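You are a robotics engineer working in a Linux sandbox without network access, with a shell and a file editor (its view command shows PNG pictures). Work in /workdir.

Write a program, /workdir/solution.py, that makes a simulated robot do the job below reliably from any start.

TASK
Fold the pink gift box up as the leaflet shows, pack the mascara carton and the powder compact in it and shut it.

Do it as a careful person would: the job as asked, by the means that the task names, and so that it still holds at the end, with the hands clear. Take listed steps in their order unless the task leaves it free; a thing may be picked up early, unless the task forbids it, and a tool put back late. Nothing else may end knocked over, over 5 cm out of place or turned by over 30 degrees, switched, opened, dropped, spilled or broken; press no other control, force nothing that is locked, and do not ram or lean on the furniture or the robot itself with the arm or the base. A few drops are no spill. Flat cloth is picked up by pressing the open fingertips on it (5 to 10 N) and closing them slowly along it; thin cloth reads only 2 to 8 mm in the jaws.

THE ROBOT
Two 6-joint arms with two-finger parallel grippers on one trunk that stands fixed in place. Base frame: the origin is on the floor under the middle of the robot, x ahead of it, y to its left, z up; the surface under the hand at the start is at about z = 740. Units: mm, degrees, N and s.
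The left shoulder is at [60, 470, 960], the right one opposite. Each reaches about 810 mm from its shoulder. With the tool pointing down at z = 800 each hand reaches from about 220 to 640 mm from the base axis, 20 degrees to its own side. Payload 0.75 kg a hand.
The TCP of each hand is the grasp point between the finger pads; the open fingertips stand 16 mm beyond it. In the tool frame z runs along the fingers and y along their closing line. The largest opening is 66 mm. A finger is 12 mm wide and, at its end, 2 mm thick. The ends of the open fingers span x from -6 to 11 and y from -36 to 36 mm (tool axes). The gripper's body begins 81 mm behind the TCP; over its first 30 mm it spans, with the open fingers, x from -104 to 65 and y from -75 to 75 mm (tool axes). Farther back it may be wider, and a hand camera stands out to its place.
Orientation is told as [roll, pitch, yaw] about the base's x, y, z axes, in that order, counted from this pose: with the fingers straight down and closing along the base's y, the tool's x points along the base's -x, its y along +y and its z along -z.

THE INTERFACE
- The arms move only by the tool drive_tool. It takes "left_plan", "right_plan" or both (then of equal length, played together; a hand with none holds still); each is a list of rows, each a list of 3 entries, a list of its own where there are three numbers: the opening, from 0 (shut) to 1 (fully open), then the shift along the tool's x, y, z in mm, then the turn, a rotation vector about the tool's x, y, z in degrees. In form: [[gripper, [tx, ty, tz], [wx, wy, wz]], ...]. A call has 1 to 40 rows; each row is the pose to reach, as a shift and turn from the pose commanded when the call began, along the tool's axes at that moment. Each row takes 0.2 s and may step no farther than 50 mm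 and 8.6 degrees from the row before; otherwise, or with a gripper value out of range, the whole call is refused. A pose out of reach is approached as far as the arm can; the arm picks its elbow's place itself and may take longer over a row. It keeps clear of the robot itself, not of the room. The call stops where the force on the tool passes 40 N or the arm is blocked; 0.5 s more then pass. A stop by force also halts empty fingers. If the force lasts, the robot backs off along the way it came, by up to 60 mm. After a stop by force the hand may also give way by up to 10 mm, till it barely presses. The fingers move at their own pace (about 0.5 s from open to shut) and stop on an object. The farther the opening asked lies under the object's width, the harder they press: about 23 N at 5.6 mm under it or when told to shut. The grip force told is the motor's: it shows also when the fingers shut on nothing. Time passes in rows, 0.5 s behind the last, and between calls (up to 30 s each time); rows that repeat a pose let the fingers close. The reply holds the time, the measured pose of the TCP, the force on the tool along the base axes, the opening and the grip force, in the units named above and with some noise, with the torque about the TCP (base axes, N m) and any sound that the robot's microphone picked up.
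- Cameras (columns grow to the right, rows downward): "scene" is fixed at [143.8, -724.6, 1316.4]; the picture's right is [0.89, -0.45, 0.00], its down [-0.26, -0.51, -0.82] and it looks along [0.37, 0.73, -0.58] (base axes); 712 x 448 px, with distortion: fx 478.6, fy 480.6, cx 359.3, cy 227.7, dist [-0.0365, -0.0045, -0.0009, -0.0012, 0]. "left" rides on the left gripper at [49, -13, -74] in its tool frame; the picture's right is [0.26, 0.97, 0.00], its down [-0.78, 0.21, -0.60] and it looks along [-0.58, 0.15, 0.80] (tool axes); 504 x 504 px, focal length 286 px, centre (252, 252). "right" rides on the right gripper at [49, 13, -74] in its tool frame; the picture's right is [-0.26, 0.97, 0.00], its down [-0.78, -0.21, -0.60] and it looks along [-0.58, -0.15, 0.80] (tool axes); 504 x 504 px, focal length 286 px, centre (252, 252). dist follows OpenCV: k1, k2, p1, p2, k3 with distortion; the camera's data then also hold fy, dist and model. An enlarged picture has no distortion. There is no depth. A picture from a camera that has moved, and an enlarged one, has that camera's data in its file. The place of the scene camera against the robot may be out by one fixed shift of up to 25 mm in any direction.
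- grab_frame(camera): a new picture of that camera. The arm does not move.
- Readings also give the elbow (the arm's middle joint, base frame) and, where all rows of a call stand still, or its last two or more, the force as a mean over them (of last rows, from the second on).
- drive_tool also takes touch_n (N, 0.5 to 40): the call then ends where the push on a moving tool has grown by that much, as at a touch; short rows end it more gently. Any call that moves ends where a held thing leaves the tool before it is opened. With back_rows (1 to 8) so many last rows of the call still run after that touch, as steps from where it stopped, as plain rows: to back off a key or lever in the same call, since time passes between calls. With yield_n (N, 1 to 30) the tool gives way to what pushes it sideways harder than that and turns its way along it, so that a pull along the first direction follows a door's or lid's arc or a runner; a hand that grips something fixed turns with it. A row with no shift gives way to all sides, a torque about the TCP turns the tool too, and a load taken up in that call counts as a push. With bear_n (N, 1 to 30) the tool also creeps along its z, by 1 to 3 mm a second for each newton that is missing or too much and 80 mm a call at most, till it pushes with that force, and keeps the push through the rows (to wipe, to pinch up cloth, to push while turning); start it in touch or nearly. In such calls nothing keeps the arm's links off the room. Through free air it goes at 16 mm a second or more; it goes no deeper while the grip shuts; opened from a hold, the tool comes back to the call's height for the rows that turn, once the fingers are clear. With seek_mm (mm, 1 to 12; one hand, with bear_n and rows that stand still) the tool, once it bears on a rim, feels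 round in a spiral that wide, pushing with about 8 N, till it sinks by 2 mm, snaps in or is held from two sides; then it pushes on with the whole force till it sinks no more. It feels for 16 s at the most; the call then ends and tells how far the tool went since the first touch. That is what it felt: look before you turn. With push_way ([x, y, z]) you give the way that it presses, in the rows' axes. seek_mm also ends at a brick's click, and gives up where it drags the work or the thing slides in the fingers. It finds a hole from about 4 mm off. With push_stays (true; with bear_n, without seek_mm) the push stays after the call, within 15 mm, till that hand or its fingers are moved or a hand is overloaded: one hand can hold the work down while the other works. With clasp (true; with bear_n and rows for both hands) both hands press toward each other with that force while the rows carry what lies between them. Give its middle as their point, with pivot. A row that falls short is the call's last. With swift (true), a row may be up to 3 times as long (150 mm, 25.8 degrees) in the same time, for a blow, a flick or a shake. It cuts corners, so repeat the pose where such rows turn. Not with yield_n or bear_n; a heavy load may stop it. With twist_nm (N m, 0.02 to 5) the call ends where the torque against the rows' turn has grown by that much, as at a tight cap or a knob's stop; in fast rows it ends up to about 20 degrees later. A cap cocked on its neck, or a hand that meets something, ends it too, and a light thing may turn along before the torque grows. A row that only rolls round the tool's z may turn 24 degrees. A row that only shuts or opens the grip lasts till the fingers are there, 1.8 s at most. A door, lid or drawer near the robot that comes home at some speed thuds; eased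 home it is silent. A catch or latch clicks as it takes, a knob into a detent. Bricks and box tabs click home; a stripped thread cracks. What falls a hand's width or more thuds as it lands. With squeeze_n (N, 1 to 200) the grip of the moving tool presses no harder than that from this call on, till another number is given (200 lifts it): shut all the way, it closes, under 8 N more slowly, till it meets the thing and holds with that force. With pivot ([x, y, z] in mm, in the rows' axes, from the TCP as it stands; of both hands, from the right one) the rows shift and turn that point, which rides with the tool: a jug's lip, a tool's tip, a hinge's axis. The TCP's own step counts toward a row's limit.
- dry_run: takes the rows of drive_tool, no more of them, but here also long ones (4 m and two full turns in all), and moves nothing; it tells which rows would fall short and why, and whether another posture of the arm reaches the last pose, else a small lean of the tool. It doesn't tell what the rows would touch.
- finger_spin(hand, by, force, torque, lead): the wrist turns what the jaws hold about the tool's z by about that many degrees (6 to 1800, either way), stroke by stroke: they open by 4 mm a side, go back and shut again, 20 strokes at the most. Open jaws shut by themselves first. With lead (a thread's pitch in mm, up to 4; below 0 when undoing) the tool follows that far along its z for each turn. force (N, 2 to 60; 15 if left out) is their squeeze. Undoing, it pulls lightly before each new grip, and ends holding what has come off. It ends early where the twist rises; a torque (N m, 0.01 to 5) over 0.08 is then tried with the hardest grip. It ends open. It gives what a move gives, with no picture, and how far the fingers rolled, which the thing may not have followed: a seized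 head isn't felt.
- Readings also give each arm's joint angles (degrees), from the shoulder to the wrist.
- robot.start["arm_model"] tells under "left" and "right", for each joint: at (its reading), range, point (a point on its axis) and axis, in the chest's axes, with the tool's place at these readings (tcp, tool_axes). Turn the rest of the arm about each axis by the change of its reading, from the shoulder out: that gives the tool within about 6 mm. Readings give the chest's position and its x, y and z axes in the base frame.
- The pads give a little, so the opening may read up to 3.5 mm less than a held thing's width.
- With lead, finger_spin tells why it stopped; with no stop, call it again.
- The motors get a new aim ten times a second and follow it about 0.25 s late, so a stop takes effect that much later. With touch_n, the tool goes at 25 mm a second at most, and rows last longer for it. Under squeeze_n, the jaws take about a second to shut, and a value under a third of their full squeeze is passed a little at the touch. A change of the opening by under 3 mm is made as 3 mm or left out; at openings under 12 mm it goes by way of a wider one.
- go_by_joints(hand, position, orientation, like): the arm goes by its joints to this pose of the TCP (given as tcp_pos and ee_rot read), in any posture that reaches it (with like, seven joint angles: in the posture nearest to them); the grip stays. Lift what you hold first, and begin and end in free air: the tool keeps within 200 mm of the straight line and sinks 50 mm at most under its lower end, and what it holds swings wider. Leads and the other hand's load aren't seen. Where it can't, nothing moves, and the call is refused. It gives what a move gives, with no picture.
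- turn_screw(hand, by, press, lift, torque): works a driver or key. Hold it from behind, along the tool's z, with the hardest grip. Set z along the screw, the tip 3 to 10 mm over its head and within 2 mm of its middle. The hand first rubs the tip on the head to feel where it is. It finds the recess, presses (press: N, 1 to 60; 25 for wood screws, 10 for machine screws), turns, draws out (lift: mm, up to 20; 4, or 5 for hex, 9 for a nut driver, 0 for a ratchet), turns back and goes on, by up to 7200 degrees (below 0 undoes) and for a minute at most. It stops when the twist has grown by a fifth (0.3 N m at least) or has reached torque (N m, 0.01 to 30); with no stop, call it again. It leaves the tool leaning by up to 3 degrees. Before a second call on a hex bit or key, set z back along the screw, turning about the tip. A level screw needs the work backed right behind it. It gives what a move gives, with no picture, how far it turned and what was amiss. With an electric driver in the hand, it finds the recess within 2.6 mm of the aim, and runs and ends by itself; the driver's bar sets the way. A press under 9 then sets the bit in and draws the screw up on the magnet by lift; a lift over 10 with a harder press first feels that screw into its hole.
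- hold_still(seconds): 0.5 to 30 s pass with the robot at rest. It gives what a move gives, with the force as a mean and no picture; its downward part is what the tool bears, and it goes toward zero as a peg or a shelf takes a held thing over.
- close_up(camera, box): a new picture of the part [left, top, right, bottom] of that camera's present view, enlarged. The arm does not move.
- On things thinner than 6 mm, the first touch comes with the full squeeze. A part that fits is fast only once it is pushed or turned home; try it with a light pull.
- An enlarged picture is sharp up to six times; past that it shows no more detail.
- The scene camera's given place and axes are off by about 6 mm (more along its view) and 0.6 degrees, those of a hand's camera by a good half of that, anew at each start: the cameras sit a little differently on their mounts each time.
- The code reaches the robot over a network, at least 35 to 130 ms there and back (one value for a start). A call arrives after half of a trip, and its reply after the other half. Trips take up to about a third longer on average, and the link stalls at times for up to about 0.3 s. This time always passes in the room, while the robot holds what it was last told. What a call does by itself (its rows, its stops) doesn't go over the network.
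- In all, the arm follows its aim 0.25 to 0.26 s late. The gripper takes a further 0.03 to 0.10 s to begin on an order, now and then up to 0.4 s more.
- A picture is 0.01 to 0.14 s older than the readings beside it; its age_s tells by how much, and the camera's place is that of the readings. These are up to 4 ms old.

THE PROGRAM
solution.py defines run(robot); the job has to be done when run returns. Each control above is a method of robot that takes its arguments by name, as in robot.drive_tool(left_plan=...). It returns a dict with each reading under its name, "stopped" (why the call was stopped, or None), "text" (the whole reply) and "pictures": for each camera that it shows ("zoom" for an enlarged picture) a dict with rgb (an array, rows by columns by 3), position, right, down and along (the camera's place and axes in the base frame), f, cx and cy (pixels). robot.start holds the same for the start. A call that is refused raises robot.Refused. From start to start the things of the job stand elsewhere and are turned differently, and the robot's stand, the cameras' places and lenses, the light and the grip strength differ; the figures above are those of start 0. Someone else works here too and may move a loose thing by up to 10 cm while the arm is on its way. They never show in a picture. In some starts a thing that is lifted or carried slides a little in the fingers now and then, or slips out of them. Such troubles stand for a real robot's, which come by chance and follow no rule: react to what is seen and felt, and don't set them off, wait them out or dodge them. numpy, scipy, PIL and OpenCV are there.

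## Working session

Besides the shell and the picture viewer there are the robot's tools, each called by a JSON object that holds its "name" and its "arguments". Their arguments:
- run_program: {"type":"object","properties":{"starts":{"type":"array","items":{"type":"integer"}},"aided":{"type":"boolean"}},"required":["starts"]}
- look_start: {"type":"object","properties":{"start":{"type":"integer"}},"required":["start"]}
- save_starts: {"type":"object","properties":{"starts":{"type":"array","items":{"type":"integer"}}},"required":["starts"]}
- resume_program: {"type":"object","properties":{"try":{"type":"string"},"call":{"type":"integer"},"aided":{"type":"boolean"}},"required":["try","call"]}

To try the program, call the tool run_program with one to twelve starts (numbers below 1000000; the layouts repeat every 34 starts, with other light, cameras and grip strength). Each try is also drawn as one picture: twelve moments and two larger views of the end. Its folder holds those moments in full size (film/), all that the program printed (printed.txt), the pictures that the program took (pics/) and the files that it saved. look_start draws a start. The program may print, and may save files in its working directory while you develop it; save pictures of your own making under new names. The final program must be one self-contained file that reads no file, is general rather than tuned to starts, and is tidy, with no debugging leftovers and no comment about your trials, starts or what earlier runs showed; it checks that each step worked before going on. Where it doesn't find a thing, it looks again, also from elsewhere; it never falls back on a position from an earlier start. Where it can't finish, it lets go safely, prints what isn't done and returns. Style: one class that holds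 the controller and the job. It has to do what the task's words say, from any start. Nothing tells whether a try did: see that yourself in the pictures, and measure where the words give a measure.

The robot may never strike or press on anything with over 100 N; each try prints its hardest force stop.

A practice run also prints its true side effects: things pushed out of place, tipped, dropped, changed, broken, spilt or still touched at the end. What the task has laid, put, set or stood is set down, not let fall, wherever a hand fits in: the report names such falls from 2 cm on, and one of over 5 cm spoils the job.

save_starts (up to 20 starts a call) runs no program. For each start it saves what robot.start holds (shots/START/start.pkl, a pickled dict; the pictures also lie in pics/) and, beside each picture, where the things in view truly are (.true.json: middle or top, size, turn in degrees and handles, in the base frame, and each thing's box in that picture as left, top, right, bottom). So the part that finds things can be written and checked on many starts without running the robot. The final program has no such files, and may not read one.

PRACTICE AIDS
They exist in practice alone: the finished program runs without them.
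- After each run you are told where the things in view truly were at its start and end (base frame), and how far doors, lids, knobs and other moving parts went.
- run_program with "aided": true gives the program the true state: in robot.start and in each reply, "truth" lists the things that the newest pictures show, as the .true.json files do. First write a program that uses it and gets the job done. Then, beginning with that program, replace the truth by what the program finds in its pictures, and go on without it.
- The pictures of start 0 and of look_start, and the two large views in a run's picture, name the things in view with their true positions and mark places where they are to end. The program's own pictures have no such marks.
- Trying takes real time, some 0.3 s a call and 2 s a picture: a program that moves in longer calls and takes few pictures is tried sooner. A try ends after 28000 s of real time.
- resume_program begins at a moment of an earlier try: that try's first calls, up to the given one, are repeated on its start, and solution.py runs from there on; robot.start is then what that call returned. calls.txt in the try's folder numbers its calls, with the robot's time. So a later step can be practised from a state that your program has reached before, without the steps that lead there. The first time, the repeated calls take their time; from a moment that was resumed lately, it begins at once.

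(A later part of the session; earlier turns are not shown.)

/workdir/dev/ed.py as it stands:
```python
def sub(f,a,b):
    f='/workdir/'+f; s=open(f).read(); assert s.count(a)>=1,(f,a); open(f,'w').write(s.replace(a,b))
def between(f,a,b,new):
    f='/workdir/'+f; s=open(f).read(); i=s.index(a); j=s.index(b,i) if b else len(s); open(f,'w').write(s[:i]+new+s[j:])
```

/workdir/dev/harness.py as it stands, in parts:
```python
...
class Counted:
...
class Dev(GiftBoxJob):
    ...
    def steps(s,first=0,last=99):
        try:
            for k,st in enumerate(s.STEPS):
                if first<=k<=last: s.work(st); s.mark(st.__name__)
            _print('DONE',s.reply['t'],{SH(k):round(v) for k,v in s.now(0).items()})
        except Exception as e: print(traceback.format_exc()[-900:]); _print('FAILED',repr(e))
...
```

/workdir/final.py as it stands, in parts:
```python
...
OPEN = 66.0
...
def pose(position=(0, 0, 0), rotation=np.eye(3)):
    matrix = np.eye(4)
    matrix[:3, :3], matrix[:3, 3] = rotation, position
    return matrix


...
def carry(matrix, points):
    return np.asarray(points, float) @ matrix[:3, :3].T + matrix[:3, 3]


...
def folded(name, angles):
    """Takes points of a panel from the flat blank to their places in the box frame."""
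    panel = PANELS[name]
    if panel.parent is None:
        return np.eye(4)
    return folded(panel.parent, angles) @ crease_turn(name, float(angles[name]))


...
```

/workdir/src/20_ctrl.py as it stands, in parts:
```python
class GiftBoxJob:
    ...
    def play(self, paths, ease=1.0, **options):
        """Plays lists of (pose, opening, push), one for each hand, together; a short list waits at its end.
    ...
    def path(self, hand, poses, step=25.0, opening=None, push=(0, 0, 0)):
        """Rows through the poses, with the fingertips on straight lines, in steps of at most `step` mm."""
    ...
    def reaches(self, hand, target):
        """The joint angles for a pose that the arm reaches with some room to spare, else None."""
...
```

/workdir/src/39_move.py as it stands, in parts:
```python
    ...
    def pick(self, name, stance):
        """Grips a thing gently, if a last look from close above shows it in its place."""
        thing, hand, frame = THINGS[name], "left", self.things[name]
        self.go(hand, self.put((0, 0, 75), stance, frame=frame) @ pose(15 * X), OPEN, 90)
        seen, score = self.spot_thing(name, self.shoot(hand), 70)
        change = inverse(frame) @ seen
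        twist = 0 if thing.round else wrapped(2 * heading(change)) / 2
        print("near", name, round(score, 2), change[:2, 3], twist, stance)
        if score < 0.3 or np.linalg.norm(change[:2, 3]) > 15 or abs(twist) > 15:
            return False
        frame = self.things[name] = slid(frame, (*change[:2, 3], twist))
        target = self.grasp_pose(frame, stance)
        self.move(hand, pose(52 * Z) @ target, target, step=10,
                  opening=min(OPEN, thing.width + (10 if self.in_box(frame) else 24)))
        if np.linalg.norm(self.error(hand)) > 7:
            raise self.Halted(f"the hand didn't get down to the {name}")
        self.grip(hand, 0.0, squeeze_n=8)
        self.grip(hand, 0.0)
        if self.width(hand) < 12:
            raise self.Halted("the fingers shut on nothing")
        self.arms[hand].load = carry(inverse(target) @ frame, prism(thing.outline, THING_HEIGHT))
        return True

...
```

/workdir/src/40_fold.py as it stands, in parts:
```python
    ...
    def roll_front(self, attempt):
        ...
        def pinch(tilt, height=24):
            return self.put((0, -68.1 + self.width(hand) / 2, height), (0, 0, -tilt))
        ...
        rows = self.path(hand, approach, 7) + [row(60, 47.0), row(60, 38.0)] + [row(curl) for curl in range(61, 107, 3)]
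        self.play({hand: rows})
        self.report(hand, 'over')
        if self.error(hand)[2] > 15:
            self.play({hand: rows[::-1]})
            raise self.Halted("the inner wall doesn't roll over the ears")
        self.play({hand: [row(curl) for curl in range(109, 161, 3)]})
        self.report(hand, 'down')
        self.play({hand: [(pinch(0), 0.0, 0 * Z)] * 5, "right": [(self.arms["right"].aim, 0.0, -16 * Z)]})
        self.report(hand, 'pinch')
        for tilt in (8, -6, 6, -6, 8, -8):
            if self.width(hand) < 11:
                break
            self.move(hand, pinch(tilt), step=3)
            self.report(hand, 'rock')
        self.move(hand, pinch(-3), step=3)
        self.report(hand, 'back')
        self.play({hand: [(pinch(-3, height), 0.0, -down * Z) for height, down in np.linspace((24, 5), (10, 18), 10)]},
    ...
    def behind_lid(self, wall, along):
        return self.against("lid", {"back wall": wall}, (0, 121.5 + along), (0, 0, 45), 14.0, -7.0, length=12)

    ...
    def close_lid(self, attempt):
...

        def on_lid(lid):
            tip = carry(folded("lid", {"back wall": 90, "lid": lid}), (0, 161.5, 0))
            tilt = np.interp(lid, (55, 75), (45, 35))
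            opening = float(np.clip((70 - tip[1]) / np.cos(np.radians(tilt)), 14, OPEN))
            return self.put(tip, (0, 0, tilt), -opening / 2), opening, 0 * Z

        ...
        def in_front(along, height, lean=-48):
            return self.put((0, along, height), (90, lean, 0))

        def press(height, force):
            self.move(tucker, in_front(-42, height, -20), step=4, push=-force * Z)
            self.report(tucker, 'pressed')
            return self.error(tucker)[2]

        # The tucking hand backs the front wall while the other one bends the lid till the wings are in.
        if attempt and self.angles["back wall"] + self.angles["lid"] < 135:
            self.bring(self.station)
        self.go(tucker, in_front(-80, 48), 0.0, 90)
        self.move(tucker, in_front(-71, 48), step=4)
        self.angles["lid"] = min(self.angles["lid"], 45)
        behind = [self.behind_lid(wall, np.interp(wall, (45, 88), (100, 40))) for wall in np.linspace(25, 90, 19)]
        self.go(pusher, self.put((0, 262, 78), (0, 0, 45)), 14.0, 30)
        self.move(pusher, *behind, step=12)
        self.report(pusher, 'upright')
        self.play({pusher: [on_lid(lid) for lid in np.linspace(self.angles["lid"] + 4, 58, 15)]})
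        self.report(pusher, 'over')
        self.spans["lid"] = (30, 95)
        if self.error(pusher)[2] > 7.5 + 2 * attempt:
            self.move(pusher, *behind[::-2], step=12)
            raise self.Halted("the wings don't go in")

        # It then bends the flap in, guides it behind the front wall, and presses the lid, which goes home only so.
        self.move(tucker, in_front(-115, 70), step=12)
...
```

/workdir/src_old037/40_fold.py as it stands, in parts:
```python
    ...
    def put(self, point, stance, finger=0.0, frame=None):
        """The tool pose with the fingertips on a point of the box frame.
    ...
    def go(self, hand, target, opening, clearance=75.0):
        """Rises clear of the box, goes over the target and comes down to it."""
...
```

{"name": "resume_program", "arguments": {"try": "065_start105", "call": 526, "aided": true}}

```text
start 105: the program crashed; ended at 1371 s after 166 calls; force stops 3, the hardest at 42 N; side effects: none; picture: runs/069_start105/film.png
truly, at the start (base frame, mm): pink gift box middle [337.0, -25.0, 741.0], turned 164.0 degrees; mascara carton middle [485.0, 187.0, 749.0], turned 153.0 degrees; pink gift box inside top [336.0, -27.0, 743.0], turned 164.0 degrees; powder compact middle [296.0, 222.0, 749.0], turned 142.0 degrees; pink square bead middle [406.0, 360.0, 752.0], turned -90.0 degrees; pink gift box back wall middle [311.0, -116.0, 741.0], turned to -0.0 degrees (shut 90.0, open 0.0); yellow square bead middle [356.0, 360.0, 752.0], turned -90.0 degrees; charm ring middle [406.0, 410.0, 762.0], turned -90.0 degrees; pink gift box right side middle [231.0, 4.0, 741.0], turned to -0.0 degrees (shut 90.0, open 0.0); pink gift box right back ear middle [207.0, -85.0, 741.0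], turned to 0.0 degrees (shut 90.0, open 0.0); white round bead middle [356.0, 410.0, 753.0], turned -90.0 degrees; pink gift box lid middle [287.0, -202.0, 741.0], turned to -0.0 degrees (shut 90.0, open 0.0); pink gift box front wall middle [362.0, 66.0, 741.0], turned to -0.0 degrees (shut 90.0, open 0.0); pink gift box right lid wing middle [193.0, -179.0, 741.0], turned to 0.0 degrees (shut 90.0, open 0.0); pink gift box left side middle [442.0, -55.0, 741.0], turned to -0.0 degrees (shut 90.0, open 0.0); pink gift box right front ear middle [256.0, 93.0, 741.0], turned to -0.0 degrees (shut 90.0, open 0.0)
truly, at the end (base frame, mm): pink gift box middle [402.0, 13.0, 741.0], turned -173.0 degrees; mascara carton middle [404.0, -9.0, 752.0], turned -83.0 degrees; pink gift box inside top [402.0, 11.0, 743.0], turned -173.0 degrees; powder compact middle [394.0, 36.0, 752.0], turned 87.0 degrees; pink gift box lid flap middle [410.0, -54.0, 923.0], turned to 30.0 degrees (shut 90.0, open 0.0); pink gift box wall top middle [394.0, 76.0, 797.0], turned to 88.5 degrees (shut 90.0, open 0.0); pink gift box right lid wing middle [336.0, -67.0, 845.0], turned to 96.4 degrees (shut 90.0, open 0.0); pink gift box lid middle [412.0, -78.0, 845.0], turned to 48.2 degrees (shut 90.0, open 0.0); pink gift box left lid wing middle [485.0, -49.0, 845.0], turned to 94.8 degrees (shut 90.0, open 0.0); pink gift box inner wall middle [395.0, 72.0, 770.0], turned to 90.7 degrees (shut 90.0, open 0.0); pink gift box front wall middle [394.0, 79.0, 769.0], turned to 89.5 degrees (shut 90.0, open 0.0); pink gift box right side middle [321.0, 3.0, 769.0], turned to 91.3 degrees (shut 90.0, open 0.0); pink gift box left side middle [482.0, 22.0, 769.0], turned to 91.4 degrees (shut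 90.0, open 0.0); pink gift box right back ear middle [358.0, -56.0, 768.0], turned to 89.5 degrees (shut 90.0, open 0.0); pink gift box left back ear middle [460.0, -44.0, 768.0], turned to 89.1 degrees (shut 90.0, open 0.0); pink gift box back wall middle [412.0, -71.0, 763.0], turned to 51.0 degrees (shut 90.0, open 0.0)
truly, parts that move: pink gift box back wall turns from 90 (shut) to 0 (open) degrees: -0 at the start, -0 to 90.5 on the way, 51 at the end; pink gift box right side turns from 90 (shut) to 0 (open) degrees: -0 at the start, -0 to 91.3 on the way, 91.3 at the end; pink gift box right back ear turns from 90 (shut) to 0 (open) degrees: 0 at the start, 0 to 111.6 on the way, 89.5 at the end; pink gift box lid turns from 90 (shut) to 0 (open) degrees: -0 at the start, -0 to 90.4 on the way, 48.2 at the end; pink gift box front wall turns from 90 (shut) to 0 (open) degrees: -0 at the start, -0 to 90.5 on the way, 89.5 at the end; pink gift box right lid wing turns from 90 (shut) to 0 (open) degrees: 0 at the start, 0 to 97.9 on the way, 96.4 at the end; pink gift box left side turns from 90 (shut) to 0 (open) degrees: -0 at the start, -0 to 91.4 on the way, 91.4 at the end; pink gift box right front ear turns from 90 (shut) to 0 (open) degrees: -0 at the start, -0 to -0 on the way, -0 at the end
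Traceback (most recent call last):
  File "solution.py", line 10, in run
    j.shut()
    ~~~~~~^^
  File "job", line 1684, in shut
  File "job", line 1024, in insist
harness.GiftBoxJob.Stuck: the lid isn't shut
```

```bash
cd /workdir; cut -c1-190 runs/069_start105/log.txt
```

```text
resumed /workdir/runs/065_start105/mark_raised.pkl
531 r upright tip -1,77,90 err -1,3,-1 F 6,6,4 w 14 | bw=89 lid=4 box 392,2,181 d=1,1,0.6 
533 r over tip -3,51,64 err -3,-0,2 F 6,7,6 w 50 | bw=90 fbe=90 fw=90 lid=56 box 392,3,181 d=1,0,0.6 
537 l flap in tip -1,-52,100 err -1,-2,-0 F 7,-8,3 w 0 | flap=94 fw=90 lid=58 box 392,3,181 d=1,0,0.6 
539 l tucked tip -4,-61,67 err -4,-3,0 F -2,-2,3 w 0 | flap=97 lid=67 box 392,3,181 d=1,0,0.6 
542 l pressed tip -0,-42,85 err -0,0,3 F -1,2,4 w 0 | flap=64 lid=78 box 392,4,181 d=1,-1,0.6 
544 l pressed tip 0,-43,64 err 0,-1,2 F 1,-0,8 w 0 | bw=88 flap=4 lid=90 box 392,4,181 d=1,-1,0.6 
547 r back tip -0,54,62 err -0,2,-2 F -6,-6,-4 w 50 | bw=84 flap=25 lid=65 box 392,5,181 d=1,-2,0.6 
557 see l lid~75 bw~26 q0.05 | bw=49 fbe=89 flap=30 lid=47 box 392,5,181 d=0,0,0.4 
561 confirm 0.05 [0.6 0. ] -0.4
570 see l  q0.04 |  box 387,0,181 d=-0,-1,1.0 
575 r upright tip -20,52,107 err -20,7,26 F 10,28,26 w 15 | bw=63 fbe=96 fw=90 lid=59 nbe=96 box 401,9,185 d=-14,-10,5.0 
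STOP 577 stopped in row 14 (right hand): the force on the tool passed its limit at 40 N (the readings are from after the stop); the commanded pose is now the measured one
the lid isn't shut: stopped in row 14 (right hand): the force on the tool passed its limit at 40 N (the readings are from after the stop); the commanded pose is now the measured one
602 see l bw~56 lid~39 q0.04 | bw=51 fbe=89 fw=90 lid=48 nbe=90 box 404,13,187 d=2,1,1.4 
606 confirm 0.05 [3.5 0.5] 0.0
615 see l  q0.04 |  box 386,-1,182 d=-0,0,1.2 
620 r upright tip -15,54,105 err -15,6,21 F 11,25,21 w 14 | bw=63 fbe=95 fw=90 lid=59 nbe=96 box 397,8,185 d=-11,-9,4.2 
STOP 622 stopped in row 15 (right hand): the force on the tool passed its limit at 42 N (the readings are from after the stop); the commanded pose is now the measured one
the lid isn't shut: stopped in row 15 (right hand): the force on the tool passed its limit at 42 N (the readings are from after the stop); the commanded pose is now the measured one
647 see l bw~56 lid~38 q0.04 | bw=51 fbe=89 fw=90 lid=48 nbe=90 box 403,14,186 d=1,-0,0.4 
651 confirm 0.05 [2.3 0.5] -0.2
660 see l  q0.04 | wt=89 box 385,-1,181 d=1,0,0.4 
665 r upright tip -16,55,104 err -16,6,20 F 10,23,21 w 15 | bw=63 fbe=94 fw=90 lid=59 nbe=95 box 397,8,185 d=-11,-9,4.4 
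STOP 667 stopped in row 15 (right hand): the force on the tool passed its limit at 40 N (the readings are from after the stop); the commanded pose is now the measured one
the lid isn't shut: stopped in row 15 (right hand): the force on the tool passed its limit at 40 N (the readings are from after the stop); the commanded pose is now the measured one
692 see l bw~57 lid~38 q0.04 | bw=51 fbe=89 fw=90 lid=48 nbe=90 box 402,13,187 d=0,0,1.6 
```

```bash
cd /workdir; python3 - <<'E'
import sys; sys.path.insert(0,'dev')
from ed import *
f='src/40_fold.py'
sub(f,"""        def on_lid(lid):
            tip = carry(folded("lid", {"back wall": 90, "lid": lid}), (0, 161.5, 0))""","""        def on_lid(lid, along=40):
            tip = carry(folded("lid", {"back wall": 90, "lid": lid}), (0, 121.5 + along, 0))""")
sub(f,"""        # The tucking hand backs the front wall while the other one bends the lid till the wings are in.
""","""        # The tucking hand backs the front wall while the other one bends the lid till the wings are in.
        # A lid that is bent already is pushed at its crease, or its wings would come down on the ears.
""")
between(f,"""        self.angles["lid"] = min(""","""        self.go(pusher, self.put((0, 262""","""        lid = self.angles["lid"] = min(self.angles["lid"], 45)
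        alongs = (100, 40) if lid < 20 else (8, 6)
        behind = [self.behind_lid(wall, np.interp(wall, (45, 88), alongs)) for wall in np.linspace(25, 90, 19)]
""")
sub(f,"""[on_lid(lid) for lid in np.linspace(self.angles["lid"] + 4, 58, 15)]""","""[on_lid(*step) for step in np.linspace((lid + 4, alongs[1]), (58, 40), 15)]""")
E
```

```text
(no output)
```

{"name": "resume_program", "arguments": {"try": "065_start105", "call": 526, "aided": true}}

```text
start 105: the program ran to its end; ended at 1266 s after 99 calls; force stops 0; side effects: none; picture: runs/070_start105/film.png
truly, at the start (base frame, mm): pink gift box middle [337.0, -25.0, 741.0], turned 164.0 degrees; mascara carton middle [485.0, 187.0, 749.0], turned 153.0 degrees; pink gift box inside top [336.0, -27.0, 743.0], turned 164.0 degrees; powder compact middle [296.0, 222.0, 749.0], turned 142.0 degrees; pink square bead middle [406.0, 360.0, 752.0], turned -90.0 degrees; pink gift box back wall middle [311.0, -116.0, 741.0], turned to -0.0 degrees (shut 90.0, open 0.0); yellow square bead middle [356.0, 360.0, 752.0], turned -90.0 degrees; charm ring middle [406.0, 410.0, 762.0], turned -90.0 degrees; pink gift box right side middle [231.0, 4.0, 741.0], turned to -0.0 degrees (shut 90.0, open 0.0); pink gift box right back ear middle [207.0, -85.0, 741.0], turned to 0.0 degrees (shut 90.0, open 0.0); white round bead middle [356.0, 410.0, 753.0], turned -90.0 degrees; pink gift box lid middle [287.0, -202.0, 741.0], turned to -0.0 degrees (shut 90.0, open 0.0); pink gift box front wall middle [362.0, 66.0, 741.0], turned to -0.0 degrees (shut 90.0, open 0.0); pink gift box right lid wing middle [193.0, -179.0, 741.0], turned to 0.0 degrees (shut 90.0, open 0.0); pink gift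 box left side middle [442.0, -55.0, 741.0], turned to -0.0 degrees (shut 90.0, open 0.0); pink gift box right front ear middle [256.0, 93.0, 741.0], turned to -0.0 degrees (shut 90.0, open 0.0)
truly, at the end (base frame, mm): pink gift box middle [390.0, 1.0, 741.0], turned -180.0 degrees; pink gift box inside top [390.0, 0.0, 743.0], turned -180.0 degrees; gold flat bead middle [306.0, 360.0, 750.0], turned -90.0 degrees; yellow square bead middle [356.0, 360.0, 752.0], turned -90.0 degrees; teal round bead middle [306.0, 410.0, 753.0], turned -90.0 degrees; pink square bead middle [406.0, 360.0, 752.0], turned -90.0 degrees; white round bead middle [356.0, 410.0, 753.0], turned -90.0 degrees; charm ring middle [406.0, 410.0, 762.0], turned -90.0 degrees; pink gift box wall top middle [389.0, 65.0, 797.0], turned to 89.1 degrees (shut 90.0, open 0.0); charm pin middle [376.0, 510.0, 813.0], turned -90.0 degrees; pink gift box back wall middle [391.0, -66.0, 769.0], turned to 87.8 degrees (shut 90.0, open 0.0); pink gift box front wall middle [389.0, 68.0, 769.0], turned to 89.5 degrees (shut 90.0, open 0.0); pink gift box inner wall middle [389.0, 61.0, 769.0], turned to 90.1 degrees (shut 90.0, open 0.0); pink gift box lid flap middle [389.0, 57.0, 770.0], turned to 86.0 degrees (shut 90.0, open 0.0); teal bottle cap middle [281.0, -515.0, 758.0], turned -90.0 degrees; purple bottle cap middle [346.0, -515.0, 758.0], turned -90.0 degrees
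truly, parts that move: pink gift box back wall turns from 90 (shut) to 0 (open) degrees: -0 at the start, -0 to 90.5 on the way, 87.8 at the end; pink gift box right side turns from 90 (shut) to 0 (open) degrees: -0 at the start, -0 to 91.3 on the way, 91.3 at the end; pink gift box right back ear turns from 90 (shut) to 0 (open) degrees: 0 at the start, 0 to 90.1 on the way, 89.5 at the end; pink gift box lid turns from 90 (shut) to 0 (open) degrees: -0 at the start, -0 to 93.8 on the way, 93.8 at the end; pink gift box front wall turns from 90 (shut) to 0 (open) degrees: -0 at the start, -0 to 90.4 on the way, 89.5 at the end; pink gift box right lid wing turns from 90 (shut) to 0 (open) degrees: 0 at the start, 0 to 96.5 on the way, 95.2 at the end; pink gift box left side turns from 90 (shut) to 0 (open) degrees: -0 at the start, -0 to 91.3 on the way, 91.2 at the end; pink gift box right front ear turns from 90 (shut) to 0 (open) degrees: -0 at the start, -0 to -0 on the way, -0 at the end
 r upright tip -1,77,90 err -1,3,-1 F 6,6,4 w 14 | bw=89 lid=4 box 392,2,181 d=1,1,0.6 
533 r over tip -3,51,64 err -3,-0,2 F 6,7,6 w 50 | bw=90 fbe=90 fw=90 lid=56 box 392,3,181 d=1,0,0.6 
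537 l flap in tip -1,-52,100 err -1,-2,-0 F 7,-8,3 w 0 | flap=94 fw=90 lid=58 box 392,3,181 d=1,0,0.6 
539 l tucked tip -4,-61,67 err -4,-3,0 F -2,-2,3 w 0 | flap=97 lid=67 box 392,3,181 d=1,0,0.6 
542 l pressed tip -0,-42,84 err -0,0,2 F -2,3,4 w 0 | flap=64 lid=78 box 392,4,181 d=1,-1,0.6 
544 l pressed tip 0,-43,64 err 0,-1,2 F 1,-0,8 w 0 | bw=88 flap=4 lid=90 box 392,4,181 d=1,-1,0.6 
547 r back tip 0,54,62 err 0,1,-2 F -6,-4,-5 w 50 | bw=84 flap=25 lid=65 box 392,5,181 d=1,-2,0.6 
557 see l lid~88 bw~21 q0.05 | bw=49 fbe=89 flap=30 lid=47 box 392,5,181 d=1,0,0.4 
561 confirm 0.05 [1. 0.] -0.0
570 see l  q0.05 |  box 386,-1,181 d=-1,2,0.6 
575 r upright tip -1,70,56 err -1,2,-0 F 6,7,4 w 14 | bw=90 fbe=90 lid=49 box 386,0,181 d=-1,1,0.6 
577 r over tip -0,52,61 err -0,1,-1 F 5,6,4 w 50 | lid=60 box 386,0,181 d=-1,1,0.6 
581 l flap in tip -3,-45,98 err -3,-2,1 F 4,-6,3 w 0 | bw=86 flap=38 lid=77 box 387,2,181 d=-2,-1,0.6 
583 l tucked tip -3,-51,68 err -3,1,3 F -1,1,5 w 0 | bw=88 flap=21 lid=89 box 387,2,181 d=-2,-1,0.6 
586 l pressed tip -0,-41,84 err -0,1,2 F -1,2,4 w 0 | bw=87 flap=31 lid=81 box 387,6,181 d=-2,-5,0.6 
588 l pressed tip -0,-42,63 err -0,-0,1 F -0,0,9 w 0 | fw=94 flap=4 lid=91 nw=96 box 387,5,181 d=-2,-4,0.6 
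591 r back tip 0,53,62 err 0,0,-2 F -6,-5,-5 w 51 | bw=84 flap=24 lid=64 box 387,5,181 d=-2,-4,0.6 
594 l flap in tip -6,-46,97 err -6,-5,0 F 7,-13,5 w 0 | bw=85 flap=91 lid=69 box 390,0,180 d=-5,1,-0.4 
596 l tucked tip -11,-49,86 err -11,-0,21 F 9,-18,24 w 0 | flap=85 lid=73 box 394,-3,180 d=-9,4,-0.4 
599 l pressed tip -0,-41,84 err -0,1,2 F -2,3,4 w 0 | bw=87 flap=40 lid=82 box 388,1,181 d=-3,-0,0.6 
601 l pressed tip -1,-43,63 err -1,-1,1 F -0,-1,9 w 0 | flap=3 lid=91 box 388,1,181 d=-3,-0,0.6 
604 r back tip -1,54,62 err -1,1,-2 F -6,-6,-5 w 49 | bw=84 flap=25 lid=65 box 389,4,181 d=-4,-3,0.6 
607 l flap in tip -7,-43,96 err -7,-4,-0 F 6,-11,3 w 0 | flap=106 box 391,1,181 d=-6,-0,0.6 
609 l tucked tip -4,-50,64 err -4,-3,-2 F -0,-2,2 w 0 | bw=86 flap=110 lid=76 box 391,0,180 d=-6,1,-0.4 
612 l pressed tip -0,-41,84 err -0,1,2 F -2,1,4 w 0 | flap=94 lid=82 box 390,1,180 d=-5,-0,-0.4 
614 l pressed tip 1,-44,58 err 1,-2,-4 F -2,2,3 w 0 | bw=88 flap=86 lid=94 box 390,1,180 d=-5,-0,-0.4 
624 see l lid~92 bw~88  |  box 390,1,180 d=-0,-0,0.4
```

```bash
cd /workdir; grep -n "== mark fold_lid_flaps" -A32 runs/065_start108/log.txt | cut -c1-150; grep -n "== mark wall" -A16 runs/065_start113/log.txt | cut -c1-150;  grep -n -i "stop" runs/064_start113/printed.txt runs/064_start113/calls.txt | cut -c1-200
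```

```text
104:== mark fold_lid_flaps call 433 t 851.4 real 955
105-437 see l   |  box 393,88,179 d=-2,1,0.0 
106-439 mascara l score 0.82 [558. 157.] d [-2.3  2.3] 1 z 749.0 tilt 0
107-the mascara carton isn't packed: the left hand can't reach [570. 160. 846.]
108-446 see r   |  box 393,88,179 d=-3,-1,-0.8 
109-450 see l   |  box 393,88,179 d=-2,1,0.0 
110-452 mascara l score 0.82 [559. 157.] d [-1.8  2.4] 1 z 749.0 tilt 0
111-the mascara carton isn't packed: the left hand can't reach [570. 160. 846.]
112-459 see r   |  box 393,88,179 d=-3,-2,-0.6 
113-463 see l   |  box 393,88,179 d=-2,1,0.2 
114-465 mascara l score 0.82 [558. 157.] d [-2.4  2.8] 1 z 749.0 tilt 0
115-the mascara carton isn't packed: the left hand can't reach [570. 160. 846.]
116-472 see r   |  box 393,88,179 d=-3,-1,-0.6 
117-476 see l   |  box 393,88,179 d=-2,1,0.2 
118-478 mascara l score 0.82 [558. 157.] d [-2.3  2.3] 1 z 749.0 tilt 0
119-the mascara carton isn't packed: the left hand can't reach [570. 160. 846.]
120-485 see r   |  box 393,88,179 d=-1,-0,-0.2 
121-489 see l   |  box 393,88,179 d=-3,1,0.0 
122-491 mascara l score 0.82 [558. 157.] d [-2.3  2.3] 1 z 749.0 tilt 0
123-494 mascara l score 0.82 [559. 158.] d [-1.4  3. ] 2 z 749.0 tilt 0
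124-near mascara carton 0.82 [1.  0.4] 0.75 (180, 12, 0)
125-507 mascara l score 0.77 [386.  62.] d [ 0.8 -0.6] 0 z 752.0 tilt 0
126-510 see l   | nbe=80 box 393,88,179 d=-2,1,0.4 
127-512 powder  l score 0.85 [334. 210.] d [-2.2 -0.6] -62 z 749.0 tilt 0
128-515 powder  l score 0.84 [334. 210.] d [-3.2 -1.1] -62 z 749.0 tilt 0
129-near powder compact 0.84 [-1.  -0.5] 0 (120, 0, 0)
130-528 powder  l score 0.76 [386. 111.] d [-1.2 -0.6] -30 z 752.0 tilt 0
131-530 mascara l score 0.79 [386.  62.] d [ 0.3 -0.1] 0 z 752.0 tilt 0
132-532 powder  l score 0.77 [386. 111.] d [-1.2 -0.6] -30 z 752.0 tilt 0
133-== mark pack_both call 532 t 1026.8 real 1049
134-536 confirm 0.08 [2. 1.] -0.0
135-545 see r  q0.06 |  box 390,-8,180 d=-1,-0,-0.8 
136-548 confirm 0.07 [ 0.8 -0.5] -0.8
62:== mark wall call 279 t 573.1 real 624
63-282 l square tip -79,-31,34 err 0,-1,0 F 9,-9,2 w 50 | fs=89 wt=16 box 377,-41,181 d=-1,1,-0.0 
64-287 l square tip 79,-30,34 err 1,0,0 F -5,8,-4 w 50 | ns=92 box 377,-40,181 d=-1,-0,-0.0 
65-292 l over tip -2,-63,53 err -2,-4,3 F -0,-0,21 w 25 | fw=89 iw=20 wt=91 box 377,-41,181 d=-1,1,-0.0 
66-294 l down tip -3,-55,19 err -3,1,6 F 6,-11,5 w 26 | fw=90 iw=60 wt=97 box 377,-41,181 d=-1,1,-0.0 
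67-296 l pinch tip -3,-57,29 err -3,-1,5 F -7,4,-3 w 18 | bw=4 fw=89 iw=82 wt=84 box 377,-41,181 d=-1,1,-0.0 tilt 4
68-298 l rock tip -0,-61,22 err -0,-2,-2 F -8,11,-6 w 12 | bw=1 iw=103 wt=71 box 375,-40,181 d=1,-0,-0.0 tilt 1
69-300 l rock tip -0,-62,27 err -0,-0,3 F 7,-12,0 w 9 | bw=2 fw=90 nfe=90 wt=76 box 375,-41,181 d=1,1,-0.0 tilt 2
70-302 l back tip 0,-63,24 err 0,1,0 F -9,15,-5 w 9 | bw=1 iw=105 wt=75 box 375,-40,181 d=1,-0,-0.0 tilt 1
71-SOUND 304 click, click
72-304 l slid tip 3,-66,4 err 3,-2,-6 F -6,10,20 w 9 | bw=0 iw=100 wt=81 box 374,-38,181 d=2,-2,-0.0 
73-308 l open tip 2,-67,5 err -1,-1,1 F -2,2,-1 w 34 | iw=99 box 374,-38,181 d=2,-2,-0.0 
74-313 see l fw~89  |  box 374,-38,181 d=-1,-0,-0.8 
75-== mark rolled call 313 t 633.7 real 720
76-319 l top tip 1,-57,60 err 1,-0,1 F -5,5,26 w 0 | iw=91 wt=88 box 374,-38,181 d=-1,-0,-0.8 
77-== mark fold_front call 322 t 658.2 real 742
78-335 see r   | iw=88 wt=91 box 385,85,180 d=-3,-1,-0.4 
runs/064_start113/printed.txt:1:the inner wall's tabs aren't in their slots: stopped in row 2 (right hand): the force on the tool passed its limit at 44 N (the readings are from after the stop); the c
```

```bash
cd /workdir; python3 - <<'E'
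import sys; sys.path.insert(0,'dev')
from ed import *
sub('src/40_fold.py',"""        self.play({hand: [(pinch(0), 0.0, 0 * Z)] * 5, "right": [(self.arms["right"].aim, 0.0, -16 * Z)]})
""","""        self.play({"right": [(self.arms["right"].aim, 0.0, -16 * Z)]})
        self.play({hand: [(pinch(0), 0.0, 0 * Z)] * 5})
""")
sub('src/39_move.py',"""        self.go(hand, self.put((0, 0, 75), stance, frame=frame) @ pose(15 * X), OPEN, 90)
""","""        above = self.put((0, 0, 75), stance, frame=frame)
        aside = above @ pose(15 * X)
        self.go(hand, above if self.reaches(hand, pose(30 * Z) @ aside) is None else aside, OPEN, 90)
""")
E
cat > solution.py <<'E'
import sys; sys.path.insert(0,'/workdir/dev')
from harness import *
def run(robot): Dev(Counted(robot)).steps(0,9)
E
python3 dev/build.py
```

```text
once ['__init__'] 1685 lines
```

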